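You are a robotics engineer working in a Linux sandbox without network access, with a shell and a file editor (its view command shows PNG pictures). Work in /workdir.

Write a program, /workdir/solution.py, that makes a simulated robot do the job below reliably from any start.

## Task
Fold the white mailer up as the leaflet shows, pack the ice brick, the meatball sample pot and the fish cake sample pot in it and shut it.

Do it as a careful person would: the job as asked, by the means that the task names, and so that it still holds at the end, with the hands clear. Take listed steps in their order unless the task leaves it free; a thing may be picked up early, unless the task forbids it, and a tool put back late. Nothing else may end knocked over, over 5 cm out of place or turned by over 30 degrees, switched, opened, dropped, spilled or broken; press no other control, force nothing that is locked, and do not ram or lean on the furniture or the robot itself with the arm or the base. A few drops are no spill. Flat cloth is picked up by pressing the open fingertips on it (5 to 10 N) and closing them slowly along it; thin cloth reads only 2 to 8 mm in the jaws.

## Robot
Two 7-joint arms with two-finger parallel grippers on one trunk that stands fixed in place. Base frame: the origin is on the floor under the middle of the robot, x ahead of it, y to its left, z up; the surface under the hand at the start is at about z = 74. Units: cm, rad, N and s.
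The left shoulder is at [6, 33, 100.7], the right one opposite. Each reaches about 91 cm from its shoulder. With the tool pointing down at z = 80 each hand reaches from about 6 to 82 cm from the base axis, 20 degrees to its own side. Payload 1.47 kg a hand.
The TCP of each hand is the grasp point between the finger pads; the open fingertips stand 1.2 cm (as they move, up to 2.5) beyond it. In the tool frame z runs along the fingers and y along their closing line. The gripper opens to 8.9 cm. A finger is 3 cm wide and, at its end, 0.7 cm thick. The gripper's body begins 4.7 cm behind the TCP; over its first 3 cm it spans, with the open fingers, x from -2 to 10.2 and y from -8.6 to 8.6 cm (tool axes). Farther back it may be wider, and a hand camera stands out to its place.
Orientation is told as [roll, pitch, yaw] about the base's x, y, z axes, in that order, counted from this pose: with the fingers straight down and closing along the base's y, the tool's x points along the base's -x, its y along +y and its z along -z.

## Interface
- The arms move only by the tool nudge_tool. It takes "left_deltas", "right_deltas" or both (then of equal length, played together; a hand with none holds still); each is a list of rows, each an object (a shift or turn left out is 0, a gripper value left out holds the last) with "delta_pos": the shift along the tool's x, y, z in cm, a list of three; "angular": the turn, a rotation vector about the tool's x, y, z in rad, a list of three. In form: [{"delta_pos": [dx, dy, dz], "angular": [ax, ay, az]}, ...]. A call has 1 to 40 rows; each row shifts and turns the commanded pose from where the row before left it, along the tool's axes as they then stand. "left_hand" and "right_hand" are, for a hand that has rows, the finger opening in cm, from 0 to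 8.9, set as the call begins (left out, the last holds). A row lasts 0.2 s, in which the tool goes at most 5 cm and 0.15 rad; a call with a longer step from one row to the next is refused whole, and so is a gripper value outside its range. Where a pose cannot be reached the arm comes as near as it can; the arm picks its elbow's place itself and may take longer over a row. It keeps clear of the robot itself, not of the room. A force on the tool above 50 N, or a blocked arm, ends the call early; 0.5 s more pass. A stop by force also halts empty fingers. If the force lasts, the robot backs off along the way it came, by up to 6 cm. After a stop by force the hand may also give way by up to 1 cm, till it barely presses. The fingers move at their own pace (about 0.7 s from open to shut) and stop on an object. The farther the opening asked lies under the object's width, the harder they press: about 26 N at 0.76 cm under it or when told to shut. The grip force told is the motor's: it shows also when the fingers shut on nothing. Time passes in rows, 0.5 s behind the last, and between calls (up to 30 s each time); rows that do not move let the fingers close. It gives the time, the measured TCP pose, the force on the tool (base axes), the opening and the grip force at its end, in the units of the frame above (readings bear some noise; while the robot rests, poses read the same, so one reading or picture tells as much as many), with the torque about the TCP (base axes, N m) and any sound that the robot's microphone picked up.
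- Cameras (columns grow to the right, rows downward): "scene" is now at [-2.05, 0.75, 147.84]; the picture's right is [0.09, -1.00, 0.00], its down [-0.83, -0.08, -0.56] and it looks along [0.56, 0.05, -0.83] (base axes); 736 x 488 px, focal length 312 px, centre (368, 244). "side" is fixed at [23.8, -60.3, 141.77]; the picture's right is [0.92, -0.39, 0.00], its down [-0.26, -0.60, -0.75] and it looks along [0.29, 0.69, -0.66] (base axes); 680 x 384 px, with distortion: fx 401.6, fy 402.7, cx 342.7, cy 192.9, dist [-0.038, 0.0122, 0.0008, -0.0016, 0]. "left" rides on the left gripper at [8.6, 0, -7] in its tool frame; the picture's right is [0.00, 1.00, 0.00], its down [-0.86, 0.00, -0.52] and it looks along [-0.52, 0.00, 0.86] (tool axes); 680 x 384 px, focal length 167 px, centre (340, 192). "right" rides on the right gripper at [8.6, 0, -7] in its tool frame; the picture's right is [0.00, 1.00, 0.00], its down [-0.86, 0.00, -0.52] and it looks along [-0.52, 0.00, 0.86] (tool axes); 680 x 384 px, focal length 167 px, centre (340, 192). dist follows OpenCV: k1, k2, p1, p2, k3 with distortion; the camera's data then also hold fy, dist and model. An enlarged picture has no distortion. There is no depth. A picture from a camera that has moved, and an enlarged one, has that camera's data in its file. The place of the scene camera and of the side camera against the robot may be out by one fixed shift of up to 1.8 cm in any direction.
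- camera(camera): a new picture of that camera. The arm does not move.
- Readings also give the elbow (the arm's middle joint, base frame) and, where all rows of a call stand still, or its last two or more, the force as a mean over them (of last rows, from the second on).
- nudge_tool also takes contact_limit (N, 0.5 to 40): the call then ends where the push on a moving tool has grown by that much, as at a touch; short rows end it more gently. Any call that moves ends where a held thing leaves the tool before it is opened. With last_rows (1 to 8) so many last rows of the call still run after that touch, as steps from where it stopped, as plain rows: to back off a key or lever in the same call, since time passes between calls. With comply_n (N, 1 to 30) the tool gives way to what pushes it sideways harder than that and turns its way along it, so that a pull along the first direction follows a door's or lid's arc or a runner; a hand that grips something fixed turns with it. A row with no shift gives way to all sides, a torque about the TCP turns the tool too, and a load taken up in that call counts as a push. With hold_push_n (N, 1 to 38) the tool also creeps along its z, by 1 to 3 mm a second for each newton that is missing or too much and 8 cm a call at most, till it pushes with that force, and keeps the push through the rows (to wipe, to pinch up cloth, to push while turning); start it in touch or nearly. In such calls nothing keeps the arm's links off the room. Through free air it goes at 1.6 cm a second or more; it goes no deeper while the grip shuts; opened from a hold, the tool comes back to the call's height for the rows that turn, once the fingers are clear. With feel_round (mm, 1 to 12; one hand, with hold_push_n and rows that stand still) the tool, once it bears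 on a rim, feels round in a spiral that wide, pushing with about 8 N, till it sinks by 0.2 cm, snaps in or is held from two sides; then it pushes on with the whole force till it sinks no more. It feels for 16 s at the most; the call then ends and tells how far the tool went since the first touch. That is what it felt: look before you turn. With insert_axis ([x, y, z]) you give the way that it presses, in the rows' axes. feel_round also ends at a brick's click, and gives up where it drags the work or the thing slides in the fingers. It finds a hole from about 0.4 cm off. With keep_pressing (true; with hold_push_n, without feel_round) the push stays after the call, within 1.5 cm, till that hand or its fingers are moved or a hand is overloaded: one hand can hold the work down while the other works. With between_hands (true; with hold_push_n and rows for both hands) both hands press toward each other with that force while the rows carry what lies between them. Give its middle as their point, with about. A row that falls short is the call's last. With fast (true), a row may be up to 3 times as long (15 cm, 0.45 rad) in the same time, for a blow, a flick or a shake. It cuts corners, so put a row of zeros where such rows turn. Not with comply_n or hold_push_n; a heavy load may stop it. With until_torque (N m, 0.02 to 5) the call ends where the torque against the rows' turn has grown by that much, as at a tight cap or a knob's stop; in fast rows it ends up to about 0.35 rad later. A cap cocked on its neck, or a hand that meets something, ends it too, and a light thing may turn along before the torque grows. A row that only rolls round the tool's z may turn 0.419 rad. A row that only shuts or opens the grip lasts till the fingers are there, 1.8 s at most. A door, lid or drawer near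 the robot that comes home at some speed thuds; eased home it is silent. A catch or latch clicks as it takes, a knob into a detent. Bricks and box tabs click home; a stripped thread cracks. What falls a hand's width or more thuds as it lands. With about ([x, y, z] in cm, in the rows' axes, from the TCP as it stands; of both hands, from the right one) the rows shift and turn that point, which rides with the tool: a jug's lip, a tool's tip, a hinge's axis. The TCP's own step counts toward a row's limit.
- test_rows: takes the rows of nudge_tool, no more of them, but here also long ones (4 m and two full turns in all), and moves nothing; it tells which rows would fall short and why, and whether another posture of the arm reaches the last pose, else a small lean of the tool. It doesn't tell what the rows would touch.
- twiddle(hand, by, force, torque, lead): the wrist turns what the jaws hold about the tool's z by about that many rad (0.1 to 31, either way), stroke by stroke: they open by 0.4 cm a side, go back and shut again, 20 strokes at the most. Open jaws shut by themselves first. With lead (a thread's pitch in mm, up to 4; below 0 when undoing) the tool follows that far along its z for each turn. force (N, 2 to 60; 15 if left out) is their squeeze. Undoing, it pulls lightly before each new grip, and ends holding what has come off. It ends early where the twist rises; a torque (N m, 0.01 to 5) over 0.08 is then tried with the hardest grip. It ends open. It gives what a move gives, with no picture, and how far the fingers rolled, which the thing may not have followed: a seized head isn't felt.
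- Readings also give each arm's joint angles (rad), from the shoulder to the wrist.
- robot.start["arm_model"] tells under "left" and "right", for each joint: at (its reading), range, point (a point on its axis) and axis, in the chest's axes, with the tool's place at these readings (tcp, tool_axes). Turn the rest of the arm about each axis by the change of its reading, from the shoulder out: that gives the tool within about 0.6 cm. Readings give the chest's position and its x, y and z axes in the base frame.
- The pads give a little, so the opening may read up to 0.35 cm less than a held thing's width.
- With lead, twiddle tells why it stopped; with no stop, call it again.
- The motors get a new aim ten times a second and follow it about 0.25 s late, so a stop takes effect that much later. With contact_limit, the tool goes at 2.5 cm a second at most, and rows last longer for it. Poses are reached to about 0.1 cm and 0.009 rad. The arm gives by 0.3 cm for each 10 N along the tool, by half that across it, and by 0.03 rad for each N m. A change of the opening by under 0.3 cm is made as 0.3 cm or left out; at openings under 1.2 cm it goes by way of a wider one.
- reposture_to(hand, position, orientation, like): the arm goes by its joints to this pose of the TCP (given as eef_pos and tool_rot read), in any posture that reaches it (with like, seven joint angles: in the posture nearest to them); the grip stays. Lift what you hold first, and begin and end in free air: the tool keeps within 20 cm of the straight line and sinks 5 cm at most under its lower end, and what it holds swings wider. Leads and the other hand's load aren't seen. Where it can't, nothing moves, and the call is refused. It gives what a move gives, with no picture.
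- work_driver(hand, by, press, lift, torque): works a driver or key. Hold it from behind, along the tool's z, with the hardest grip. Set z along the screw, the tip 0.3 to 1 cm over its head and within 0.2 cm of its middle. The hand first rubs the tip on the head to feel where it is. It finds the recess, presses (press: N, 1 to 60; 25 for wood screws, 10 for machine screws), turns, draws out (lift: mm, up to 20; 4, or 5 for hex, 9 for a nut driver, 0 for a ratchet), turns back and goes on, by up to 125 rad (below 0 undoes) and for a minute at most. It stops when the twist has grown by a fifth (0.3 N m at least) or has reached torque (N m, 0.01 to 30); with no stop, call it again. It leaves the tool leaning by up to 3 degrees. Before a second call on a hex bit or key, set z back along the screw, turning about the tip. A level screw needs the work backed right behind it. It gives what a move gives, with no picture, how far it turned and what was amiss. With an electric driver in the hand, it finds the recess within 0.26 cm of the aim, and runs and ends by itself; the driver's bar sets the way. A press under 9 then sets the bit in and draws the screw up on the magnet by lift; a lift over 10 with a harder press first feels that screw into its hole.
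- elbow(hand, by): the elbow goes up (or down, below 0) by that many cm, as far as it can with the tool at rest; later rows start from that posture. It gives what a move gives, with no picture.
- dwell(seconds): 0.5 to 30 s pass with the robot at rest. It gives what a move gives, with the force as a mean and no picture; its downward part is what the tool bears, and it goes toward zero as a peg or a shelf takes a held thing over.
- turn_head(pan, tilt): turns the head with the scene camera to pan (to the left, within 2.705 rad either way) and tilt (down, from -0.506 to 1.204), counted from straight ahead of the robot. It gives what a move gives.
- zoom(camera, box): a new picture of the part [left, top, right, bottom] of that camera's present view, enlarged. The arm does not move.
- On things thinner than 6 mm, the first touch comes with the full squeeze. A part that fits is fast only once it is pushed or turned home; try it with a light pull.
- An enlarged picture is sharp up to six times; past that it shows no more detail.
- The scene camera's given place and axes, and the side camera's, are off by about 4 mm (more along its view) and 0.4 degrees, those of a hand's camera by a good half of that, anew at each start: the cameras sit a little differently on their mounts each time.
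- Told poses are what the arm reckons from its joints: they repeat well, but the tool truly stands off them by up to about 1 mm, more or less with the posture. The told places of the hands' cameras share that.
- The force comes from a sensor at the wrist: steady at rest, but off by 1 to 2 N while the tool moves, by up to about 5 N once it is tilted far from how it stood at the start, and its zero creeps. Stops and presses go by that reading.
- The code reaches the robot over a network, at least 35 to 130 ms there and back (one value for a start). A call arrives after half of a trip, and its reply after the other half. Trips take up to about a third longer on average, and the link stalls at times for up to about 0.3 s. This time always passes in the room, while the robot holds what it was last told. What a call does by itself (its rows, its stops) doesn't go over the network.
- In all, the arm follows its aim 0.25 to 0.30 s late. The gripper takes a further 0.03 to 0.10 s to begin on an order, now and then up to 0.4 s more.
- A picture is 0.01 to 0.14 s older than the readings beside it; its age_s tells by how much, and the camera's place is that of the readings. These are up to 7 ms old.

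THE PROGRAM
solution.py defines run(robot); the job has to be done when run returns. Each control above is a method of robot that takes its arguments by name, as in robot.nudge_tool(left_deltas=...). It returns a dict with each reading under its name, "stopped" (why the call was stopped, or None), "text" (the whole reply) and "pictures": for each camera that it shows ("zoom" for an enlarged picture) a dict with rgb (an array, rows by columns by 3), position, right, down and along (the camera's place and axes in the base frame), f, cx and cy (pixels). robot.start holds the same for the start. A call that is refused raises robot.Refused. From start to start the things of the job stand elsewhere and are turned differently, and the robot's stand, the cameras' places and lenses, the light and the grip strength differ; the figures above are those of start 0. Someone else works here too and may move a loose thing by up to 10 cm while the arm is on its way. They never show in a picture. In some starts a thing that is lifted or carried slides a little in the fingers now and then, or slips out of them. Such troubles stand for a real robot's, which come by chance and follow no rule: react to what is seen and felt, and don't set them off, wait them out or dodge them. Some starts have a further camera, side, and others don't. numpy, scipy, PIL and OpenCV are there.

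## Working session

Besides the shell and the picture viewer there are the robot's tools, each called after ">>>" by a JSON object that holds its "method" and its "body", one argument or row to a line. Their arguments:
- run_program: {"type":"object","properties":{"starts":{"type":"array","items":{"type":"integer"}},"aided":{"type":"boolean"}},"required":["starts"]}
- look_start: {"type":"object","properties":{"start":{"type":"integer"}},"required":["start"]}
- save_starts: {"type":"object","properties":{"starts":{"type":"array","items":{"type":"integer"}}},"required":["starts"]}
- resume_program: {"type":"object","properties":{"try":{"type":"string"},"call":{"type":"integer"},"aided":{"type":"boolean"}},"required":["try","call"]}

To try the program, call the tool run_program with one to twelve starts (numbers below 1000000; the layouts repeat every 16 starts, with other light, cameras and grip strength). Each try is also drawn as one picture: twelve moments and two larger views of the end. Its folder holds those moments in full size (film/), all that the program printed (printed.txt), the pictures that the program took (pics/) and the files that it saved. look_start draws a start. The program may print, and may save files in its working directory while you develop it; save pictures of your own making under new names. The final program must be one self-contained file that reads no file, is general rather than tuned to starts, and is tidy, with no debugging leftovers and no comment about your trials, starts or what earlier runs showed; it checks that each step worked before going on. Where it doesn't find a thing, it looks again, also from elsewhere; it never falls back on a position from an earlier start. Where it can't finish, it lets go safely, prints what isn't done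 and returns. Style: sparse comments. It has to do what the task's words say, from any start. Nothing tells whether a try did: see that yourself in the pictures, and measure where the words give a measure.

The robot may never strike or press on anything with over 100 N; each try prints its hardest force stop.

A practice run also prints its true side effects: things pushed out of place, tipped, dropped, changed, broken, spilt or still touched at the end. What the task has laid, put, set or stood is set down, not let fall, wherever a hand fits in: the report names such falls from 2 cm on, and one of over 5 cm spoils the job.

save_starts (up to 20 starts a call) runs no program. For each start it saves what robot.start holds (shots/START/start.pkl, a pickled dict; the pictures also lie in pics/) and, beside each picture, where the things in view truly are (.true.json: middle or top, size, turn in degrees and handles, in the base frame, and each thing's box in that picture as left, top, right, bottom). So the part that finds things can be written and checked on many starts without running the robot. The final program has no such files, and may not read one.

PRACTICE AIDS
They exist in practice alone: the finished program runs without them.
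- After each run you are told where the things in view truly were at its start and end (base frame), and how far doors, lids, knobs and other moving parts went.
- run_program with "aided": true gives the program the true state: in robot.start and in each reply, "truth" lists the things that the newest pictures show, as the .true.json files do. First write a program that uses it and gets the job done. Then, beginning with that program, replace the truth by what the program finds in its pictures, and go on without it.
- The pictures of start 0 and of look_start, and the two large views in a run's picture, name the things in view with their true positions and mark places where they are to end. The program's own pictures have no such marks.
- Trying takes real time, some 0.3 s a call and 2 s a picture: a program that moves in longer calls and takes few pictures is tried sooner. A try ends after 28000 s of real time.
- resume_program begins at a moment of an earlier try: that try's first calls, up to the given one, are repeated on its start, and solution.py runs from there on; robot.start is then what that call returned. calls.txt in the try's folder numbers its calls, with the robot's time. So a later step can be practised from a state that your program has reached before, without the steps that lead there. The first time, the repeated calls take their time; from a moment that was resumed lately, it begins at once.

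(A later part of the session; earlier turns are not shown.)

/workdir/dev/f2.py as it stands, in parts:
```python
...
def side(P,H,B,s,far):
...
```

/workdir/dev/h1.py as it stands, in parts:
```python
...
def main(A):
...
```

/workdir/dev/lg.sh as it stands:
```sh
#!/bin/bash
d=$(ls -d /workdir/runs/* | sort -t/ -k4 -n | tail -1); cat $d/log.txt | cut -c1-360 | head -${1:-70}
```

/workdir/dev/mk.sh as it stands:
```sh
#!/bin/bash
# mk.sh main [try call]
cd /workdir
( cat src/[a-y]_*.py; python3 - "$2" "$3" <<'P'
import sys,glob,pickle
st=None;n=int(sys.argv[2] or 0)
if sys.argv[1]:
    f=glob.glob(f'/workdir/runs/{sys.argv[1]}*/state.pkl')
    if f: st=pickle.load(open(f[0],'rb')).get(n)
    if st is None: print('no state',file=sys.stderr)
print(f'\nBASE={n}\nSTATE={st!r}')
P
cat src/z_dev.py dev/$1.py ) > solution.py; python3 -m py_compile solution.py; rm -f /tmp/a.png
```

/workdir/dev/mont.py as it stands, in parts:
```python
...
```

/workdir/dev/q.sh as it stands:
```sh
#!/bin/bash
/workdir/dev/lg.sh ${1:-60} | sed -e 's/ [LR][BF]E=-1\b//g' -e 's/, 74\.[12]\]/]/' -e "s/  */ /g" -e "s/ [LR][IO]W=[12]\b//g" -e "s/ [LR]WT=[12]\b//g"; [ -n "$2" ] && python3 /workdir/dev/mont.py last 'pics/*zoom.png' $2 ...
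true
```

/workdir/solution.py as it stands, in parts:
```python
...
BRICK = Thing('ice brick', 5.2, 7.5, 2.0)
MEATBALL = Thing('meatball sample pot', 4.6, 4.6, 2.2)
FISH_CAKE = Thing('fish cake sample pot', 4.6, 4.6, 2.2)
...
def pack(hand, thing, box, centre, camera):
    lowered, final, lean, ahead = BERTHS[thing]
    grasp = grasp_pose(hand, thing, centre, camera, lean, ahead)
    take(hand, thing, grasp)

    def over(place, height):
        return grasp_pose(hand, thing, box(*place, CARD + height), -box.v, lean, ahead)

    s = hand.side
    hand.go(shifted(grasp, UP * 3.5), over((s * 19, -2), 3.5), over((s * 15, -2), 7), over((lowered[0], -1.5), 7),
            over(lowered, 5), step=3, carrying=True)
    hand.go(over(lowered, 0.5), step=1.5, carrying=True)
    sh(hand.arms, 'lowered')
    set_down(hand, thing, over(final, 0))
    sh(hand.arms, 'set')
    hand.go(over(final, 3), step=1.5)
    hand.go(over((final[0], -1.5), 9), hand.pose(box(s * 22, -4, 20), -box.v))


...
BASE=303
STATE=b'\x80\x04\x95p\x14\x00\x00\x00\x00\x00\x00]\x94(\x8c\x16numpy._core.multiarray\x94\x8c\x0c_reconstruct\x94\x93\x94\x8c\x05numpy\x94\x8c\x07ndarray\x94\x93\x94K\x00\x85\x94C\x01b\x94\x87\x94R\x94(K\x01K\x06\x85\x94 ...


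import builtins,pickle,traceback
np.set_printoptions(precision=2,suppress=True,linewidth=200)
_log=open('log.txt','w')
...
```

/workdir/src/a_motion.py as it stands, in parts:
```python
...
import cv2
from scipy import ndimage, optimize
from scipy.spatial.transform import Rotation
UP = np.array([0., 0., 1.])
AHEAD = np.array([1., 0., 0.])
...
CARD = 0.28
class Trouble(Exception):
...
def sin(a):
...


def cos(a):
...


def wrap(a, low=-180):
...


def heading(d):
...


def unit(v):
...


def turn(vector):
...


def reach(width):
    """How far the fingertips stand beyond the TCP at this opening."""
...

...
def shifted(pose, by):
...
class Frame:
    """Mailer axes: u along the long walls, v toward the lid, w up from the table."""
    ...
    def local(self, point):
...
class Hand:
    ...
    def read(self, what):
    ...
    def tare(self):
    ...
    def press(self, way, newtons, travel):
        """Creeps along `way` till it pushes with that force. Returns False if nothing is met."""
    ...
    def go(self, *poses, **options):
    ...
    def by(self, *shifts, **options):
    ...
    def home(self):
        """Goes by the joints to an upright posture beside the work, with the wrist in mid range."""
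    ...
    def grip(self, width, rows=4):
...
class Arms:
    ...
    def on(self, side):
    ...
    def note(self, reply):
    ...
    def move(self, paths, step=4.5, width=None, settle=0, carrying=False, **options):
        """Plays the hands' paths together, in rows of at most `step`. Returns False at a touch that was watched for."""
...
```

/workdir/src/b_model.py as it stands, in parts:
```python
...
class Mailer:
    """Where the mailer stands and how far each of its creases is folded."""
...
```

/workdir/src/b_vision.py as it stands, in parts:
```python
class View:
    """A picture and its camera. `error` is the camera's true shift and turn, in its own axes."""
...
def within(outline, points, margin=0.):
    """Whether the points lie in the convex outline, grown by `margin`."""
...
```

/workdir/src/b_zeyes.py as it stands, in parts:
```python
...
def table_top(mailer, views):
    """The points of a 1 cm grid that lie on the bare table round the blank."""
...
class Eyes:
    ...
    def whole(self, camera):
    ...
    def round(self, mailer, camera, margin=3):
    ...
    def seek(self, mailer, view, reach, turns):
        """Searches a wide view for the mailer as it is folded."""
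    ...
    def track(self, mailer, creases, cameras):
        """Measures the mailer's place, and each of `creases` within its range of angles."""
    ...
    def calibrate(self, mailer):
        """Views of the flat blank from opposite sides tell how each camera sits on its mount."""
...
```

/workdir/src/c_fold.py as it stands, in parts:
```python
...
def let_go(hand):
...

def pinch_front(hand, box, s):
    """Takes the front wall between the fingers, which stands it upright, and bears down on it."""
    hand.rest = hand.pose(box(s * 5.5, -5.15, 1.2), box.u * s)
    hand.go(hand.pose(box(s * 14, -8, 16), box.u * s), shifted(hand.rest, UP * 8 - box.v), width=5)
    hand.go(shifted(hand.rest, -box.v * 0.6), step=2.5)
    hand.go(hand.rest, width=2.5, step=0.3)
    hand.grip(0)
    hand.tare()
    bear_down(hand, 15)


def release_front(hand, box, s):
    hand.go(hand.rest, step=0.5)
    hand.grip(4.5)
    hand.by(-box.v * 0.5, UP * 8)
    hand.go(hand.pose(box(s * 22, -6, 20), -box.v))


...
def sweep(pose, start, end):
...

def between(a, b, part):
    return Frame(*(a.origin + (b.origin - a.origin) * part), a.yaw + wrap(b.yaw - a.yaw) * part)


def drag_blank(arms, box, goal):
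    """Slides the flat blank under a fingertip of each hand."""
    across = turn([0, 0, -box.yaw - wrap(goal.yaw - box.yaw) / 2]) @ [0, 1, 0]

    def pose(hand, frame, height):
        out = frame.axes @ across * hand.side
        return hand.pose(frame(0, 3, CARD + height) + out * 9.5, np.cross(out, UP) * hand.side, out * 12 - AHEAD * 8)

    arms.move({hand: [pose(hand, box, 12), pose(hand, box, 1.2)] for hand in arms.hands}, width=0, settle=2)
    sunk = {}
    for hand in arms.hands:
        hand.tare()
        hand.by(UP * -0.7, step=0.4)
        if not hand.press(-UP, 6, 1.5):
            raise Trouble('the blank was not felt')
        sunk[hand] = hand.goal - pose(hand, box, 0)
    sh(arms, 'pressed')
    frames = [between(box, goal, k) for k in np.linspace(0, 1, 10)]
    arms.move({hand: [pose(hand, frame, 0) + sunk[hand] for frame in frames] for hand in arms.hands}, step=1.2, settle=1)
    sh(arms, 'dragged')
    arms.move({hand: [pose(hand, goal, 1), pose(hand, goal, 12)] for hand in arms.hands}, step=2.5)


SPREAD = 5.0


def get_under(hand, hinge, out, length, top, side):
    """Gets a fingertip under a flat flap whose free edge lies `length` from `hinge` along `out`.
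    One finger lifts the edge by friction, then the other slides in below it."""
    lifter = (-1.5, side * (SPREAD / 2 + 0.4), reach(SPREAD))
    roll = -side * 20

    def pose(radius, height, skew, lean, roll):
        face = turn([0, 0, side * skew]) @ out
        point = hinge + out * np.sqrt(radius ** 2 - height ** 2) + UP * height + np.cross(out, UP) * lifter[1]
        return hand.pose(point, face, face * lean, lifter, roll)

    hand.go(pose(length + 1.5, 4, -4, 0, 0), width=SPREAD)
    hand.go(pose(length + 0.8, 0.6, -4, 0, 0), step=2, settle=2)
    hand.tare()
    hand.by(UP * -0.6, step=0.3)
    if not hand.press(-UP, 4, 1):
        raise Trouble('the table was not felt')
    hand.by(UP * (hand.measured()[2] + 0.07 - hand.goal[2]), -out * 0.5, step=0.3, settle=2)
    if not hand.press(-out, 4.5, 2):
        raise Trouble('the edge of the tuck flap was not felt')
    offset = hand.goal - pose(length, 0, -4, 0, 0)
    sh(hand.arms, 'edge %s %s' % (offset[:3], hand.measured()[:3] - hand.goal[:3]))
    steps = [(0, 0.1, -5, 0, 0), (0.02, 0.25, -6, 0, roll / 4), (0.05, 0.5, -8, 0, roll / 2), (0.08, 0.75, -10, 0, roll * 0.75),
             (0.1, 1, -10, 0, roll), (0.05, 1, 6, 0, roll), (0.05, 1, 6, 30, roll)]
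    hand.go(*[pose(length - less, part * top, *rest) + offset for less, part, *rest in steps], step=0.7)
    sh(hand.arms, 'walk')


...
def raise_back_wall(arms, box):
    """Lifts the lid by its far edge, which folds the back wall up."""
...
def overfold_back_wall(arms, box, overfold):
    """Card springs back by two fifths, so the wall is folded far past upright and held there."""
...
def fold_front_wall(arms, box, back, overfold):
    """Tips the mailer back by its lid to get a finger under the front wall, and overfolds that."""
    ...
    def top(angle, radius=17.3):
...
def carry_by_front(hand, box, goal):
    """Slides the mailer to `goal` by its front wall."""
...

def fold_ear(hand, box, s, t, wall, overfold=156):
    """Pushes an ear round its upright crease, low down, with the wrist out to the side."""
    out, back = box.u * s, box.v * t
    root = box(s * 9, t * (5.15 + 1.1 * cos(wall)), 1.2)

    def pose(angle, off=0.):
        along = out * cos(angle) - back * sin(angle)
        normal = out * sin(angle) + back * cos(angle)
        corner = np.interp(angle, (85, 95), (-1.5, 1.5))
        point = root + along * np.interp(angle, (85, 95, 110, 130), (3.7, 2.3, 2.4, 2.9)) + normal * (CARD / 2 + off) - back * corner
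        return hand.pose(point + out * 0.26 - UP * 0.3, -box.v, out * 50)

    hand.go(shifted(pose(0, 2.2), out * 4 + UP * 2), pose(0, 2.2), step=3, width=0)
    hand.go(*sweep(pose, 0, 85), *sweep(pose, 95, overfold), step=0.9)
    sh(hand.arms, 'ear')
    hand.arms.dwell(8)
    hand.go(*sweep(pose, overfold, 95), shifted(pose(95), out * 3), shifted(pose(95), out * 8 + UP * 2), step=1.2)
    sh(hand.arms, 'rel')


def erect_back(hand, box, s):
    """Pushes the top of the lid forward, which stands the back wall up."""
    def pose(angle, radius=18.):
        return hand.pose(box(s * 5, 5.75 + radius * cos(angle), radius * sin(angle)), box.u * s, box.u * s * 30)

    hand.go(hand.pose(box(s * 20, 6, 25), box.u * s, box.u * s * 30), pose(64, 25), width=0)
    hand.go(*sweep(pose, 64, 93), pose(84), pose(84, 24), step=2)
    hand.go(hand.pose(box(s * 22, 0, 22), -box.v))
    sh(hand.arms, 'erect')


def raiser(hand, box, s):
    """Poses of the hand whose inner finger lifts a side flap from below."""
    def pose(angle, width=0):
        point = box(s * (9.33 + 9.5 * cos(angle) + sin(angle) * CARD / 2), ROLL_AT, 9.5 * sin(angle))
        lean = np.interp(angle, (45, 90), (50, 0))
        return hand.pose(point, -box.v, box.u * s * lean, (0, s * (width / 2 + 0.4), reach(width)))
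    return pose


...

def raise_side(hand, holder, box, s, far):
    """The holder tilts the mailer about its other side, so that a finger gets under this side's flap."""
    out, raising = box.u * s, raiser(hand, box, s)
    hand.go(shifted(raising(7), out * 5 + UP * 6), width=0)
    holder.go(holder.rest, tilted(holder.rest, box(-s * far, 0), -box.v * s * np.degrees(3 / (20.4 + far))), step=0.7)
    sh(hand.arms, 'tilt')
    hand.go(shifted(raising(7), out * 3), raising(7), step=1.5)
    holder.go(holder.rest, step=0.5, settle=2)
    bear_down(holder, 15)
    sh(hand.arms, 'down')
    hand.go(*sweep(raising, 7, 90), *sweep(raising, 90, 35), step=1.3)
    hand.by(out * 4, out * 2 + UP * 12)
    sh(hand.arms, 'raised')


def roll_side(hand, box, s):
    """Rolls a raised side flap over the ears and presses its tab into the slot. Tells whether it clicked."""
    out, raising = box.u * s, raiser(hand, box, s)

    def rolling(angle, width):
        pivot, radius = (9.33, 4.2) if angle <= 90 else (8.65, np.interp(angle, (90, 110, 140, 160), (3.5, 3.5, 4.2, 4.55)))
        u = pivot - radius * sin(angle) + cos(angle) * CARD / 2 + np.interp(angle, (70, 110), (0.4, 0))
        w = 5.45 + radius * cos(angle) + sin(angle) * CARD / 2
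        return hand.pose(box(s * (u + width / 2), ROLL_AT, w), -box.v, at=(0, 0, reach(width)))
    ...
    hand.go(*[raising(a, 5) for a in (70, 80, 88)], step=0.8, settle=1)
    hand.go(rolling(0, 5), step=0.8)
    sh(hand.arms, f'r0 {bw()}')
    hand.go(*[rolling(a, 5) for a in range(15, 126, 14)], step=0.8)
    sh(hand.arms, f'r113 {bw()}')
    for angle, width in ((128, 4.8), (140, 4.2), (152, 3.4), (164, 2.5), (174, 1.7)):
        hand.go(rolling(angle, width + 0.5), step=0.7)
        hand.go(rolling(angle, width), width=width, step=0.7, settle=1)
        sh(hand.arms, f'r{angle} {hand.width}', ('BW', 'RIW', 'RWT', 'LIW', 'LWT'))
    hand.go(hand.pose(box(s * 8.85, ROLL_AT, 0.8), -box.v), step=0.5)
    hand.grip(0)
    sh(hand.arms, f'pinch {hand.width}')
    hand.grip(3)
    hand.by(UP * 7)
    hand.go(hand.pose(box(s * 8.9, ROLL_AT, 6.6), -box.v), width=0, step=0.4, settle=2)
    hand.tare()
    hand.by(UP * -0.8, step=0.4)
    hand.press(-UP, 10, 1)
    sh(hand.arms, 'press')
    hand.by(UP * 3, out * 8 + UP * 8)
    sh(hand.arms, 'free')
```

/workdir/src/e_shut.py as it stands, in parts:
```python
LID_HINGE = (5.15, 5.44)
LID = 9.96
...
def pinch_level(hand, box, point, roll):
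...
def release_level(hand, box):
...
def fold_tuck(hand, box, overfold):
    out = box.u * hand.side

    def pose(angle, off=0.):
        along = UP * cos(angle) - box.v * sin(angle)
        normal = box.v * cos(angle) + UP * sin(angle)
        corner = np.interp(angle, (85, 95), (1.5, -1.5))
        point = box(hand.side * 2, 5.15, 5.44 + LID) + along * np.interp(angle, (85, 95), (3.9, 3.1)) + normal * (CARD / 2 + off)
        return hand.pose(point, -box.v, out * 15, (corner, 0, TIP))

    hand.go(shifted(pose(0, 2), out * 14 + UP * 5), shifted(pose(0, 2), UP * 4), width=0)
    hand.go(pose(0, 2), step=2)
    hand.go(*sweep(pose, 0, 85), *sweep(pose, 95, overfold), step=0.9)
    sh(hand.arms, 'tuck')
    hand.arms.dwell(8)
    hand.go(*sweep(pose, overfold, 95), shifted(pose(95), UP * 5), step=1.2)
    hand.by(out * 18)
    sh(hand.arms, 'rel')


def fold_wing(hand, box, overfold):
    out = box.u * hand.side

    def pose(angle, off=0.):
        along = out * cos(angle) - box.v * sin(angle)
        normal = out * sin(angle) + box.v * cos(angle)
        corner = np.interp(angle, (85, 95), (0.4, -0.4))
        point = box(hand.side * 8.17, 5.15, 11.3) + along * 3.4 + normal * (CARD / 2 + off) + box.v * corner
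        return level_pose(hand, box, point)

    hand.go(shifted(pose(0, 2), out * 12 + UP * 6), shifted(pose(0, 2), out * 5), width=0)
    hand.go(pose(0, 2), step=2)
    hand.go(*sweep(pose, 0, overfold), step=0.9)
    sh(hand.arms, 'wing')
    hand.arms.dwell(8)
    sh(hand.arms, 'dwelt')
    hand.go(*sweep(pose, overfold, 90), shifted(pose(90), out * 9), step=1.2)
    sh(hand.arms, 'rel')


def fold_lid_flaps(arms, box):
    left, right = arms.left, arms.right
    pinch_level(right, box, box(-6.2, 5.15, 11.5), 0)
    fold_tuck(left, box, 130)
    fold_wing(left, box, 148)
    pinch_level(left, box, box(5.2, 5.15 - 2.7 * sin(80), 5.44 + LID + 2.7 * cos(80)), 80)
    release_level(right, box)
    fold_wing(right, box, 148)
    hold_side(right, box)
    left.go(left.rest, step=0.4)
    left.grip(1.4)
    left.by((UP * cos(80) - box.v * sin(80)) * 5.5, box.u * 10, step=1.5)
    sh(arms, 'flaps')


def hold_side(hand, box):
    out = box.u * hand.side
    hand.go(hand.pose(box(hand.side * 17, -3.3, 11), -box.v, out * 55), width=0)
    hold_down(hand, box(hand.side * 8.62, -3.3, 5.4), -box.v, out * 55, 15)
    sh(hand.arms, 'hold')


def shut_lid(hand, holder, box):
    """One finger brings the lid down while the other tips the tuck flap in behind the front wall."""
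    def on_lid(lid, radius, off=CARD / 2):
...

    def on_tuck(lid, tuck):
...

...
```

```bash
cd /workdir && cat > src/d_pack.py <<'E'


# Where each thing is lowered and where it is then slid to (u, v), the hand's lean, and its grip ahead of the middle.
BERTHS = {BRICK: ((-3.2, 0.4), (-4.1, 0.4), 0, 1.5),
          MEATBALL: ((2.6, 1.5), (1.9, 2.4), 22, 0),
          FISH_CAKE: ((4.1, -2.1), (4.2, -1.5), 0, 0)}


def grasp_pose(hand, thing, centre, camera, lean=0, ahead=0):
    """The pose that holds `thing` by the upper half of its sides when it stands at `centre`."""
    point = centre + unit(camera) * ahead + UP * (1.0 + 1.2 * sin(lean))
    return hand.pose(point, camera, unit(camera) * lean, (0, 0, reach(thing.width)))


def set_down(hand, thing, pose):
    """Lowers the held thing till it stands, and only then opens the fingers."""
    if hand.go(shifted(pose, UP * 0.4), step=0.6, settle=2, carrying=True, contact_limit=5):
        hand.tare()
        hand.by(UP * -0.3, step=0.3, carrying=True)
        hand.press(-UP, 2.5, 1)
    hand.grip(thing.width + 0.7)
    hand.by(UP * 3, step=1.5)
E
python3 - <<'E'
p='/workdir/src/c_fold.py';s=open(p).read()
a=s.index('def between(');b=s.index('SPREAD = 5.0')
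s=s[:a]+'''def between(a, b, part):
    return Frame(*(a.origin + (b.origin - a.origin) * part), a.yaw + wrap(b.yaw - a.yaw) * part)


def slide_path(box, goal):
    """The blank first comes toward the robot, away from the leaflet, and then turns about its middle."""
    def frame(middle, yaw):
        return Frame(*(middle - turn([0, 0, yaw]) @ [0, 3, 0]), yaw)

    start, end = box(0, 3), goal(0, 3)
    return ([frame(middle, box.yaw) for middle in np.linspace(start, end, 8)]
            + [frame(end, box.yaw + angle) for angle in np.linspace(0, wrap(goal.yaw - box.yaw), 12)])


def drag_pose(hand, box, goal, frame, height):
    out = turn([0, 0, frame.yaw - box.yaw - wrap(goal.yaw - box.yaw) / 2]) @ [0, hand.side, 0]
    return hand.pose(frame(0, 3, CARD + height) + out * 9.5, np.cross(out, UP) * hand.side, out * 12 - AHEAD * 8)


def drag_blank(arms, box, goal):
    """Slides the flat blank under a fingertip of each hand."""
    arms.move({hand: [drag_pose(hand, box, goal, box, 1.2)] for hand in arms.hands}, step=2.5, settle=2)
    sunk = {}
    for hand in arms.hands:
        hand.tare()
        hand.by(UP * -0.7, step=0.4)
        if not hand.press(-UP, 6, 1.5):
            raise Trouble('the blank was not felt')
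        sunk[hand] = hand.goal - drag_pose(hand, box, goal, box, 0)
    sh(arms, 'pressed')
    arms.move({hand: [drag_pose(hand, box, goal, frame, 0) + sunk[hand] for frame in slide_path(box, goal)] for hand in arms.hands},
              step=1.2, settle=1)
    sh(arms, 'dragged')
    arms.move({hand: [drag_pose(hand, box, goal, goal, height) for height in (1, 14)] for hand in arms.hands}, step=2.5)


'''+s[b:]
s=s.replace("""    if not hand.press(-out, 4.5, 2):
        raise Trouble('the edge of the tuck flap was not felt')
    offset = hand.goal - pose(length, 0, -4, 0, 0)
""","""    hand.press(-out, 4.5, 1.5)
    offset = hand.goal - pose(length, 0, -4, 0, 0)
""")
s=s.replace("def fold_ear(hand, box, s, t, wall, overfold=156):","def fold_ear(hand, box, s, t, wall, overfold):")
s=s.replace("""def release_front(hand, box, s):
    hand.go(hand.rest, step=0.5)
    hand.grip(4.5)
    hand.by(-box.v * 0.5, UP * 8)
    hand.go(hand.pose(box(s * 22, -6, 20), -box.v))
""","""def stand_by(hand, box):
    """Waits beside the mailer, where the hand's camera sees it."""
    hand.go(hand.pose(box(hand.side * 21, -4, 18), -box.v), settle=1)


def release_front(hand, box):
    hand.go(hand.rest, step=0.5)
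    hand.grip(4.5)
    hand.by(-box.v * 0.5, UP * 8)
    stand_by(hand, box)
""")
s=s.replace("""def pinch_front(hand, box, s):
    \"\"\"Takes the front wall between the fingers, which stands it upright, and bears down on it.\"\"\"
""","""def pinch_front(hand, box):
    \"\"\"Takes the front wall between the fingers, which stands it upright, and bears down on it.\"\"\"
    s = hand.side
""")
s=s.replace("def fold_ear(hand, box, s, t, wall, overfold):\n    \"\"\"Pushes an ear round its upright crease, low down, with the wrist out to the side.\"\"\"\n","def fold_ear(hand, box, t, wall, overfold):\n    \"\"\"Pushes an ear round its upright crease, low down, with the wrist out to the side.\"\"\"\n    s = hand.side\n")
s=s.replace("hand.go(shifted(pose(0, 2.2), out * 4 + UP * 2), pose(0, 2.2), step=3, width=0)","hand.go(shifted(pose(0, 2.2), out * 7 + UP * 8), width=0)\n    hand.go(shifted(pose(0, 2.2), out * 4 + UP * 2), pose(0, 2.2), step=3)")
s=s.replace("def erect_back(hand, box, s):\n    \"\"\"Pushes the top of the lid forward, which stands the back wall up.\"\"\"\n","def erect_back(hand, box):\n    \"\"\"Pushes the top of the lid forward, which stands the back wall up.\"\"\"\n    s = hand.side\n\n")
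s=s.replace("    hand.go(hand.pose(box(s * 22, 0, 22), -box.v))\n","    hand.go(hand.pose(box(s * 22, 0, 24), -box.v))\n    stand_by(hand, box)\n")
s=s.replace("def raiser(hand, box, s):\n    \"\"\"Poses of the hand whose inner finger lifts a side flap from below.\"\"\"\n","def raiser(hand, box):\n    \"\"\"Poses of the hand whose inner finger lifts a side flap from below.\"\"\"\n    s = hand.side\n\n")
s=s.replace("raiser(hand, box, s)","raiser(hand, box)")
s=s.replace("def raise_side(hand, holder, box, s, far):","def raise_side(hand, holder, box, far):").replace("def roll_side(hand, box, s):","def roll_side(hand, box):")
s=s.replace("    out, raising = box.u * s, raiser(hand, box)\n","    s = hand.side\n    out, raising = box.u * s, raiser(hand, box)\n")
s=s.replace("        sh(hand.arms, f'r{angle} {hand.width}', ('BW', 'RIW', 'RWT', 'LIW', 'LWT'))\n","")
s=s.replace("    hand.go(*sweep(raising, 7, 90), *sweep(raising, 90, 35), step=1.3)\n    hand.by(out * 4, out * 2 + UP * 12)\n","    hand.go(*sweep(raising, 7, 90), *sweep(raising, 90, 35), step=1.3)\n    hand.by(out * 4, out * 2 + UP * 12)\n    stand_by(hand, box)\n")
s=s.replace("    hand.by(UP * 3, out * 8 + UP * 8)\n","    hand.by(UP * 3)\n    stand_by(hand, box)\n")
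s=s.replace("    hand.go(*sweep(pose, overfold, 95), shifted(pose(95), out * 3), shifted(pose(95), out * 8 + UP * 2), step=1.2)\n    sh(hand.arms, 'rel')","    hand.go(*sweep(pose, overfold, 95), shifted(pose(95), out * 3), shifted(pose(95), out * 8 + UP * 2), step=1.2)")
open(p,'w').write(s)

p='/workdir/src/e_shut.py';s=open(p).read()
a=s.index('def fold_lid_flaps(');b=s.index('def hold_side(')
s=s[:a]+'''def pinch_tuck(hand, box):
    pinch_level(hand, box, box(hand.side * 5.2, 5.15 - 2.7 * sin(80), 5.44 + LID + 2.7 * cos(80)), 80)


def release_tuck(hand, box):
    """Draws off along the flap, since the lower finger would hook the wing."""
    hand.go(hand.rest, step=0.4)
    hand.grip(1.4)
    hand.by((UP * cos(80) - box.v * sin(80)) * 5.5, box.u * hand.side * 10, step=1.5)


'''+s[b:]
a=s.index('def shut_lid(')
s=s[:a]+'''def shut_lid(hand, box, start):
    """One finger brings the lid down while the other tips the tuck flap in behind the front wall."""
    def on_lid(lid, radius, off=CARD / 2):
        return box(0, *LID_HINGE) + (UP * cos(lid) - box.v * sin(lid)) * radius + (box.v * cos(lid) + UP * sin(lid)) * off

    def on_tuck(lid, tuck):
        a = lid + tuck
        return on_lid(lid, LID, 0) + (UP * cos(a) - box.v * sin(a)) * 2.2 + (box.v * cos(a) + UP * sin(a)) * CARD / 2

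    def pose(lid, width, lean=0., off=CARD / 2):
        rear = width / 2 + np.interp(lid - lean, (85, 95), (0, 0.4))
        return hand.pose(on_lid(lid, 6, off), box.u * hand.side, -box.v * lean, (0, -hand.side * rear, reach(width)))

    def straddle(lid, tuck):
        line = on_tuck(lid, tuck) - on_lid(lid, 6)
        return np.linalg.norm(line), -np.degrees(np.arcsin(unit(line)[2]))

    first = pose(start, 8.9, 0, 1.5)
    hand.go(shifted(first, box.u * hand.side * 14 + UP * 9), shifted(first, UP * 7), width=8.9)
    hand.go(first, step=2)
    hand.go(*[pose(lid, 8.9, -10 * lid / 45) for lid in np.linspace(start, 45, 6)], step=0.8)
    for tuck in (60, 80, 95, 107):
        width, lean = straddle(45, tuck)
        hand.go(pose(45, width, lean), width=width, step=0.5, settle=2)
    sh(hand.arms, 'tucked')
    hand.go(*[pose(lid, *straddle(lid, 107)) for lid in (54, 63, 70, 77)], step=0.5, settle=1)
    sh(hand.arms, 'entered')
    for width in (5.5, 7):
        hand.go(pose(77, width, 10), width=width, step=0.6)
    hand.go(*[pose(lid, 7) for lid in (82, 87, 90, 93, 95)], step=0.4, settle=3)
    sh(hand.arms, 'shut')
    hand.by(UP * 8)
'''
s=s.replace("    sh(hand.arms, 'rel')\n","").replace("    sh(hand.arms, 'dwelt')\n","")
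open(p,'w').write(s)
E
cat > src/f_job.py <<'E'


class Job:
    def __init__(self, robot):
        self.arms = Arms(robot)
        self.eyes = Eyes(self.arms)
        self.mailer = Mailer(Frame(52, 0, self.arms.table, 0))
        self.places = {}

    @property
    def box(self):
        return self.mailer.frame

    @property
    def angles(self):
        return self.mailer.angles

    def look(self, creases=None, *hands):
        self.eyes.track(self.mailer, creases or {}, ['scene'] + [hand.name for hand in hands])

    def all_views(self):
        return [self.eyes.whole(camera) for camera in ('scene', 'left', 'right')]

    def go_home(self):
        for hand in self.arms.hands:
            hand.home()

    def survey(self):
        self.go_home()
        views = self.all_views()
        self.eyes.seek(self.mailer, views[0], 28, np.arange(0, 360, 5))
        fit(self.mailer, views[:1], cameras=['scene'], reaches=(1, 0.6, 0.4))
        near = [self.eyes.round(self.mailer, view.camera, 4) for view in views]
        if fit(self.mailer, near, cameras=self.eyes.errors, reaches=(2.5, 2.5, 1.5, 1, 0.5, 0.3)) < 0.4:
            raise Trouble('the blank is not to be seen')
        self.top = table_top(self.mailer, views)
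        middle = self.top[np.abs(self.top[:, 1]) < 45]
        self.edge = np.percentile([middle[middle[:, 1] == y, 0].min() for y in np.unique(middle[:, 1])], 30) - 1
        self.flat_goal = Frame(self.edge + 12, 0, self.arms.table, 0 if cos(self.box.yaw) > 0 else 180)
        self.work_goal = Frame(max(self.edge + 12, 42), 0, self.arms.table, 90)
        for thing in THINGS:
            self.places[thing] = self.eyes.spot(thing, views, self.arms.table, self.box.origin, 60)
        print('edge', self.edge, 'places', self.places.values())

    def is_clear(self, points, room):
        """Whether a thing may wait at these points: out of the way of the blank and the hands, and in reach."""
        clear = np.linalg.norm(np.abs(points[:, :2]) - self.arms.left.shoulder[:2], axis=1) < 60
        for goal in (self.flat_goal, self.work_goal):
            clear &= (np.abs(points[:, 0] - goal.origin[0]) > 10 + room) | (np.abs(points[:, 1]) > 36 + room)
        for frame in slide_path(self.box, self.flat_goal):
            for *_, outline in PANELS.values():
                clear &= ~within(outline, frame.local(points)[:, :2], room)
        return clear

    def free_spot(self, thing):
        centre = self.places[thing][0]
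        spots = self.top[self.is_clear(self.top, 7) & (self.top[:, 1] * centre[1] > 0)]
        crowd = np.array([len(near) for near in spatial.cKDTree(self.top).query_ball_point(spots, 5)])
        cost = np.linalg.norm(spots - centre, axis=1) + 5 * (crowd.max() - crowd)
        for other, (place, _) in self.places.items():
            cost += 500 * (np.linalg.norm(spots - place, axis=1) < 11) * (other is not thing)
        return np.r_[spots[cost.argmin(), :2], self.arms.table]

    def camera_side(self, thing):
        """The way the hand faces to take a thing: along the brick, or so that the fingers miss the others."""
        centre, axis = self.places[thing]
        if thing is BRICK:
            return axis
        others = np.array([place for other, (place, _) in self.places.items() if other is not thing])
        ways = [turn([0, 0, angle]) @ AHEAD for angle in (0, 30, -30, 60, -60, 90)]
        return max(ways, key=lambda way: min(6, *(np.linalg.norm(others - centre - np.cross(UP, way) * s, axis=1).min() for s in (4.5, -4.5))))

    def pick_up(self, thing, lean=0, ahead=0):
        for _ in range(5):
            centre, camera = self.places[thing][0], self.camera_side(thing)
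            hand = self.arms.on(centre[1])
            hand.go(shifted(grasp_pose(hand, thing, centre, camera, lean, ahead), UP * 9), width=thing.width + 2.6, settle=2)
            seen = self.eyes.spot(thing, [self.eyes.whole(hand.name)], self.arms.table, centre)
            if seen is None:
                raise Trouble(f'the {thing.name} is not to be seen')
            self.places[thing] = seen
            if np.linalg.norm(seen[0] - centre) > 2:
                continue
            grasp = grasp_pose(hand, thing, seen[0], self.camera_side(thing), lean, ahead)
            hand.go(shifted(grasp, UP * 3), step=2.5)
            if hand.go(grasp, step=0.5, contact_limit=8):
                hand.grip(thing.width - 0.8, 5)
                if abs(hand.width - thing.width) < 0.5:
                    return hand
                hand.grip(thing.width + 2.6)
            hand.by(UP * 8)
        raise Trouble(f'the {thing.name} could not be taken')

    def make_room(self):
        for thing in THINGS:
            if not self.is_clear(self.places[thing][0][None], 5)[0]:
                hand = self.pick_up(thing)
                spot = self.free_spot(thing)
                print('park', thing.name, spot)
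                pose = grasp_pose(hand, thing, spot, AHEAD)
                hand.go(shifted(hand.goal, UP * 3.2), shifted(pose, UP * 3.2), shifted(pose, UP), step=3, carrying=True)
                set_down(hand, thing, pose)
                self.places[thing] = spot, AHEAD
                hand.by(UP * 7)
        self.go_home()

    def place_blank(self):
        goal = self.flat_goal
        for _ in range(4):
            self.look()
            if np.linalg.norm(self.box.origin - goal.origin) < 2 and abs(wrap(self.box.yaw - goal.yaw)) < 6:
                return self.eyes.calibrate(self.mailer)
            self.arms.move({hand: [drag_pose(hand, self.box, goal, self.box, 12)] for hand in self.arms.hands}, width=0)
            drag_blank(self.arms, self.box, goal)
            self.go_home()
        raise Trouble('the blank could not be slid into place')

    def stand_back_wall(self):
        overfold = 149
        for _ in range(5):
            if self.angles['back'] < 40:
                raise_back_wall(self.arms, self.box)
            else:
                overfold_back_wall(self.arms, self.box, overfold)
                overfold += 0.1
            self.look({'back': (0, 105), 'lid': (0, 0), 'tuck': (0, 0)})
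            if self.angles['back'] > 84:
                return
            if overfold > 149:
                overfold = min(overfold + (86.5 - self.angles['back']) * 1.9, 165)
        raise Trouble('the back wall does not stand')

    def stand_front_wall(self):
        overfold = 136
        for _ in range(3):
            fold_front_wall(self.arms, self.box, self.angles['back'], overfold)
            self.go_home()
            self.look({'back': (60, 105), 'front': (0, 100)})
            if self.angles['front'] > 62:
                return
            overfold += 5
        raise Trouble('the front wall does not stand')

    def turn_to_work(self):
        goal = self.work_goal
        for _ in range(3):
            carry_by_front(self.arms.on(-self.box.v[1]), self.box, goal)
            self.mailer.frame = goal
            for hand in self.arms.hands:
                stand_by(hand, goal)
            self.look({'back': (60, 105), 'front': (50, 100)}, *self.arms.hands)
            if np.linalg.norm(self.box.origin - goal.origin) < 3 and abs(wrap(self.box.yaw - goal.yaw)) < 8:
                return
        raise Trouble('the mailer could not be turned')

    def hold_front(self, holder, hand):
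        pinch_front(holder, self.box)
        self.angles['front'] = 90
        self.look({'back': (60, 105)}, hand)

    def overfold(self, creases, fold, aim, wanted, hand):
        """Folds each crease to `aim`, and farther as long as it springs back to less than `wanted`."""
        aims = dict.fromkeys(creases, aim)
        for _ in range(3):
            for crease, angle in aims.items():
                fold(crease, angle)
            stand_by(hand, self.box)
            self.look(dict.fromkeys(creases, (-15, 110)), hand)
            aims = {crease: min(angle + np.clip(wanted + 4 - self.angles[crease], 0, 8) * 1.6, aim + 14)
                    for crease, angle in aims.items() if self.angles[crease] < wanted}
            if not aims:
                return
        if min(self.angles[crease] for crease in aims) < wanted - 10:
            raise Trouble('a flap does not stay folded')

    def fold_ears(self):
        left, right = self.arms.hands
        for hand, holder in ((left, right), (right, left)):
            def fold(crease, angle):
                wall = crease[0].split()[0]
                fold_ear(hand, self.box, 1 if wall == 'back' else -1, self.angles[wall], angle)

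            self.hold_front(holder, hand)
            self.overfold([('back ear', hand.side), ('front ear', hand.side)], fold, 156, 85, hand)
            if holder is right:
                release_front(holder, self.box)
                self.look({'back': (60, 105), 'front': (60, 100)}, left, right)

    def fold_sides(self):
        left, right = self.arms.hands
        for hand, holder, far in ((right, left, 20.4), (left, right, 9.47)):
            s = hand.side
            if hand is left:
                self.hold_front(holder, hand)
            raise_side(hand, holder, self.box, far)
            if hand is right:
                erect_back(hand, self.box)
            self.look({('outer', s): (0, 70), 'back': (60, 105)}, hand)
            roll_side(hand, self.box)
            self.angles.update({('outer', s): 90, ('top', s): 88, ('inner', s): 92, ('back ear', s): 90, ('front ear', s): 90})
            release_front(holder, self.box)
            self.look({'back': (80, 95), 'front': (80, 95), ('outer', s): (30, 90)}, left, right)

    def pack(self, thing):
        lowered, final, lean, ahead = BERTHS[thing]
        hand, box = self.pick_up(thing, lean, ahead), self.box
        s = hand.side

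        def over(place, height):
            return grasp_pose(hand, thing, box(*place, CARD + height), -box.v, lean, ahead)

        hand.go(shifted(hand.goal, UP * 3.2), over((s * 18, -2), 3), over((s * 15, -2), 6.3), over((lowered[0], -1.5), 6.3),
                over(lowered, 4), step=3, settle=2, carrying=True)
        seen = self.eyes.spot(thing, [self.eyes.whole(hand.name)], box(0, 0, CARD + 4)[2], box(*lowered))
        print('in hand', seen and (box.local(seen[0])[:2] - lowered, heading(seen[1])))
        hand.go(over(lowered, 0.5), step=1.5, carrying=True)
        set_down(hand, thing, over(final, 0))
        hand.go(over((final[0], -1.5), 9), settle=2)
        seen = self.eyes.spot(thing, [self.eyes.whole(hand.name)], box(0, 0, CARD)[2], box(*final))
        print('in box', seen and (box.local(seen[0])[:2] - final, heading(seen[1])))
        self.places[thing] = box(*final), AHEAD
        stand_by(hand, box)
        self.look({}, *self.arms.hands)

    def fold_lid_flaps(self):
        left, right = self.arms.hands
        pinch_level(right, self.box, self.box(-6.2, 5.15, 11.5), 0)
        self.look({'lid': (0, 0)}, left)
        self.overfold(['tuck'], lambda _, angle: fold_tuck(left, self.box, angle), 130, 70, left)
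        self.overfold([('wing', 1)], lambda _, angle: fold_wing(left, self.box, angle), 148, 87, left)
        pinch_tuck(left, self.box)
        release_level(right, self.box)
        self.overfold([('wing', -1)], lambda _, angle: fold_wing(right, self.box, angle), 148, 87, right)
        hold_side(right, self.box)
        release_tuck(left, self.box)
        stand_by(left, self.box)

    def shut(self):
        left, right = self.arms.hands
        self.look({'lid': (0, 0), 'tuck': (60, 90)}, left)
        shut_lid(left, self.box, self.angles['lid'])
        let_go(right)
        right.by(-self.box.u * 5 + UP * 5)
        for hand in self.arms.hands:
            stand_by(hand, self.box)
        self.look({'lid': (0, 95)}, left, right)
        self.go_home()

    def steps(self):
        yield 'survey', self.survey
        yield 'room', self.make_room
        yield 'place', self.place_blank
        yield 'back', self.stand_back_wall
        yield 'front', self.stand_front_wall
        yield 'turn', self.turn_to_work
        yield 'ears', self.fold_ears
        yield 'sides', self.fold_sides
        for thing in THINGS:
            yield thing.name, lambda: self.pack(thing)
        yield 'flaps', self.fold_lid_flaps
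        yield 'shut', self.shut
E
sed -i 's/^from scipy import ndimage, optimize$/from scipy import ndimage, optimize, spatial/' src/a_motion.py
cp src/z_dev.py dev/z_dev_old.py
cat > src/z_dev.py <<'E'


import builtins,pickle,traceback
np.set_printoptions(precision=2,suppress=True,linewidth=200)
_log=open('log.txt','w')
def print(*a,**k):
    builtins.print(*a,file=_log,**k);_log.flush()
T={}
_note=Arms.note
CALLS=[BASE-1]
STATES={}
def _n(self,r):
    CALLS[0]+=1
    for t in r.get('truth',None) or []:
        if isinstance(t,dict): T[t['name'].replace('white mailer ','')]=dict(t,call=CALLS[0])
    ex=[l for l in r.get('text','').split('\n') if 'heard' in l]
    if ex: print(CALLS[0],'NOTE',ex)
    if r.get('stopped'): print(CALLS[0],'STOP',r['stopped'][:100])
    return _note(self,r)
Arms.note=_n
NAMES={'front':'front wall','back':'back wall','lid':'lid','tuck':'tuck flap'}
for _s,_w in ((1,'right'),(-1,'left')):
    for _k,_v in {'front ear':'front ear','back ear':'back ear','wing':'lid wing','outer':'outer wall','top':'wall top','inner':'inner wall'}.items(): NAMES[_k,_s]=f'{_w} {_v}'
def short(k): return ''.join(w[0] for w in k.split()).upper() if k!='lid' else 'lid'
def sh(A,tag='',only=None):
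    if not VERBOSE: return
    m=T.get('white mailer',{})
    print(CALLS[0],tag,'L',A.left.read('contact_force').round(1),'R',A.right.read('contact_force').round(1),m.get('centre'),m.get('yaw'),m.get('tilt'),' '.join('%s=%.0f'%(short(k),v['now']) for k,v in sorted(T.items()) if 'now' in v and abs(v['now'])>2 and v['call']==CALLS[0] and (only is None or short(k) in only)))
def bw(): return ''
DATA=[]
_close,_whole,_track,_spot=Eyes.close,Eyes.whole,Eyes.track,Eyes.spot
def _rec(f):
    def g(self,camera,*a):
        v=f(self,camera,*a);v.key=(CALLS[0],camera);return v
    return g
Eyes.close=_rec(_close);Eyes.whole=_rec(_whole)
def _t(self,m,creases,cameras):
    c0=CALLS[0];before=(m.frame.origin.copy(),m.frame.yaw,dict(m.angles));err=None
    try: _track(self,m,creases,cameras)
    except Trouble as e: err=e
    t=T.get('white mailer')
    DATA.append(dict(calls=(c0,CALLS[0]),before=before,creases=creases,cameras=cameras,errors=copy.deepcopy(self.errors),truth=copy.deepcopy(T)))
    sup=np.sum(list(m.support.values()),0)
    s=f'{CALLS[0]} look {m.frame.origin[:2]} {m.frame.yaw:.1f} q={sup[0]/max(sup[1],1):.2f}'
    if t:
        d=m.frame.origin[:2]-t['centre'][:2];s+=f' err {d} {wrap(m.frame.yaw-t["yaw"]):.1f}'
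    for k in creases:
        u=T.get(NAMES[k]);s+=f' {short(NAMES[k])}={m.angles[k]:.0f}'+(f'({u["now"]:.0f}{"" if u["call"]>c0 else "?"})' if u else '')+'[%d/%d]'%m.support[k]
    print(s,err or '')
    if t and CHEAT:
        if np.linalg.norm(d)>.35 or err: m.frame=Frame(*t['centre'][:2],m.frame.origin[2],t['yaw']);print('CHEAT pose')
        for k in creases:
            u=T.get(NAMES[k])
            if u and u['call']>c0 and abs(u['now']-m.angles[k])>6: m.angles[k]=u['now'];print('CHEAT',k)
    elif err: raise err
Eyes.track=_t
def _s(self,thing,views,level,*a):
    r=_spot(self,thing,views,level,*a);t=T.get(thing.name)
    print(CALLS[0],'spot',thing.name[:4],r and (r[0][:2],round(heading(r[1]))),t and r and ('err',r[0][:2]-t['centre'][:2],t['yaw']))
    return r
Eyes.spot=_s
_cal=Eyes.calibrate
def _c(self,m):
    _cal(self,m);t=T.get('white mailer');print('calibrated',self.errors,m.frame.origin,m.frame.yaw,t and (t['centre'],t['yaw']))
Eyes.calibrate=_c
def keep(J,stage):
    A=J.arms
    STATES[CALLS[0]]=pickle.dumps((stage,[(h.goal,h.rest,h.zero) for h in A.hands],T,A.table,J.eyes.errors,
        {k:(dict(vars(v[0]),rgb=None,grey=None,slopes={},error=None),v[1],v[2]) for k,v in J.eyes.mounts.items()},
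        (J.box.origin,J.box.yaw,J.angles),{t.name:p for t,p in J.places.items()},
        {k:((v.origin,v.yaw) if isinstance(v,Frame) else v.astype(np.float16) if k=='top' else v) for k,v in vars(J).items() if k not in('arms','eyes','mailer','places')}))
def restore(J):
    A=J.arms
    stage,hs,t,A.table,errors,mounts,(o,y,an),pl,extra=pickle.loads(STATE);T.update(t)
    for h,(g,r,z) in zip(A.hands,hs): h.goal=g;h.rest=r;h.zero=z
    J.eyes.errors=errors
    for k,(d,a,b) in mounts.items():
        v=View.__new__(View);vars(v).update(d);v.error=errors[k];J.eyes.mounts[k]=v,a,b
    J.mailer=Mailer(Frame(*o,y),an);J.places={t:pl[t.name] for t in THINGS if t.name in pl}
    for k,v in extra.items(): setattr(J,k,Frame(*v[0],v[1]) if k.endswith('goal') else v.astype(float) if k=='top' else v)
    return stage
def run(robot):
    J=Job(robot);stage=restore(J) if STATE else None
    J.arms.note(robot.start)
    try:
        if 'main' in globals(): main(J)
        else:
            for name,step in J.steps():
                if stage not in (None,name): continue
                stage=None;keep(J,name);print('==',name,CALLS[0],J.arms.last['t'])
                if name==STOP: break
                step()
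    except Trouble as e: print('TROUBLE',e);sh(J.arms)
    except Exception: print(traceback.format_exc())
    keep(J,'end');pickle.dump(STATES,open('state.pkl','wb'));pickle.dump(DATA,open('looks.pkl','wb'))
E
cat > dev/full.py <<'E'
VERBOSE=True;CHEAT=True;STOP=None
E
dev/mk.sh full
```

```text
  File "<stdin>", line 53
    """Waits beside the mailer, where the hand's camera sees it."""
                                              ^
SyntaxError: unterminated string literal (detected at line 53)
```

>>> {"method": "run_program", "body": {
  "starts": [3],
  "aided": true
}}

```text
start 3: the program ran to its end; ended at 9 s after 8 calls; force stops 0; side effects: none; picture: runs/053_start3/film.png
truly, at the start (base frame, cm): white mailer middle [38.8, -4.6, 74.1], turned -67.0 degrees; ice brick middle [39.5, -27.9, 75.0], turned -95.0 degrees; white mailer inside top [39.2, -4.5, 74.3], turned -67.0 degrees; meatball sample pot middle [60.1, 22.6, 75.1], turned -88.0 degrees; fish cake sample pot middle [47.7, 18.6, 75.1], turned -61.0 degrees; white mailer right outer wall middle [43.6, -15.7, 74.1], turned to -0.0 degrees (shut 90.0, open 0.0); white mailer right wall top middle [44.7, -18.4, 74.1], turned to -0.0 degrees (shut 90.0, open 0.0); white mailer right inner wall middle [45.9, -21.1, 74.1], turned to 0.0 degrees (shut 90.0, open 0.0); white mailer right back ear middle [50.3, -11.9, 74.1], turned to 0.0 degrees (shut 90.0, open 0.0); white mailer right front ear middle [36.2, -18.0, 74.1], turned to -0.0 degrees (shut 90.0, open 0.0); white mailer back wall middle [46.0, -1.5, 74.1], turned to -0.0 degrees (shut 90.0, open 0.0); white mailer front wall middle [31.7, -7.7, 74.1], turned to 0.0 degrees (shut 90.0, open 0.0); white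 mailer right lid wing middle [57.1, -7.8, 74.1], turned to 0.0 degrees (shut 90.0, open 0.0); white mailer lid middle [53.0, 1.5, 74.1], turned to -0.0 degrees (shut 90.0, open 0.0); white mailer left back ear middle [41.4, 8.7, 74.1], turned to 0.0 degrees (shut 90.0, open 0.0); white mailer left lid wing middle [49.1, 10.8, 74.1], turned to 0.0 degrees (shut 90.0, open 0.0)
truly, at the end (base frame, cm): white mailer middle [38.8, -4.6, 74.1], turned -67.0 degrees; ice brick middle [39.5, -27.9, 75.0], turned -95.0 degrees; white mailer inside top [39.2, -4.5, 74.3], turned -67.0 degrees; meatball sample pot middle [60.1, 22.6, 75.1], turned -88.0 degrees; fish cake sample pot middle [47.7, 18.6, 75.1], turned -61.0 degrees; white mailer right inner wall middle [45.9, -21.1, 74.1], turned to 0.0 degrees (shut 90.0, open 0.0); white mailer right front ear middle [36.2, -18.0, 74.1], turned to -0.0 degrees (shut 90.0, open 0.0); white mailer right wall top middle [44.7, -18.4, 74.1], turned to -0.0 degrees (shut 90.0, open 0.0); white mailer right outer wall middle [43.6, -15.7, 74.1], turned to -0.0 degrees (shut 90.0, open 0.0); white mailer left inner wall middle [31.8, 11.8, 74.1], turned to -0.0 degrees (shut 90.0, open 0.0); white mailer right back ear middle [50.3, -11.9, 74.1], turned to 0.0 degrees (shut 90.0, open 0.0); white mailer left wall top middle [32.9, 9.1, 74.1], turned to -0.0 degrees (shut 90.0, open 0.0); white mailer left lid wing middle [49.1, 10.8, 74.1], turned to 0.0 degrees (shut 90.0, open 0.0); white mailer left back ear middle [41.4, 8.7, 74.1], turned to 0.0 degrees (shut 90.0, open 0.0); white mailer front wall middle [31.7, -7.7, 74.1], turned to 0.0 degrees (shut 90.0, open 0.0); white mailer left outer wall middle [34.1, 6.4, 74.1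], turned to -0.0 degrees (shut 90.0, open 0.0)
truly, parts that move: white mailer right outer wall turns from 90 (shut) to 0 (open) degrees: -0 at the start, -0 to -0 on the way, -0 at the end; white mailer right wall top turns from 90 (shut) to 0 (open) degrees: -0 at the start, -0 to -0 on the way, -0 at the end; white mailer right inner wall turns from 90 (shut) to 0 (open) degrees: 0 at the start, 0 to 0 on the way, 0 at the end; white mailer right back ear turns from 90 (shut) to 0 (open) degrees: 0 at the start, 0 to 0 on the way, 0 at the end; white mailer right front ear turns from 90 (shut) to 0 (open) degrees: -0 at the start, -0 to -0 on the way, -0 at the end; white mailer back wall turns from 90 (shut) to 0 (open) degrees: -0 at the start, -0 to -0 on the way, -0 at the end; white mailer front wall turns from 90 (shut) to 0 (open) degrees: 0 at the start, 0 to 0 on the way, 0 at the end; white mailer right lid wing turns from 90 (shut) to 0 (open) degrees: 0 at the start, 0 to 0 on the way, 0 at the end
```

```bash
cd /workdir; dev/q.sh 150 | cut -c1-230
```

```text
== survey 0 0.0
8 spot ice (array([ 39.76, -27.82]), -4) ('err', array([0.26, 0.08]), -95.0)
8 spot meat (array([60.09, 22.79]), 86) ('err', array([-0.01, 0.19]), -88.0)
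8 spot fish (array([47.76, 18.82]), -5) ('err', array([0.06, 0.22]), -61.0)
edge 23.0 places dict_values([(array([ 39.76, -27.82, 74. ]), array([ 1. , -0.07, 0. ])), (array([60.09, 22.79, 74. ]), array([0.07, 1. , 0. ])), (array([47.76, 18.82, 74. ]), array([ 1. , -0.09, 0. ]))])
== room 8 6.0
Traceback (most recent call last):
 File "solution.py", line 1415, in run
 step()
 ~~~~^^
 File "solution.py", line 1155, in make_room
 if not self.is_clear(self.places[thing][0][None], 5)[0]:
 ~~~~~~~~~~~~~^^^^^^^^^^^^^^^^^^^^^^^^^^^^^^^^
 File "solution.py", line 1109, in is_clear
 for frame in slide_path(self.box, self.flat_goal):
 ^^^^^^^^^^
NameError: name 'slide_path' is not defined
```

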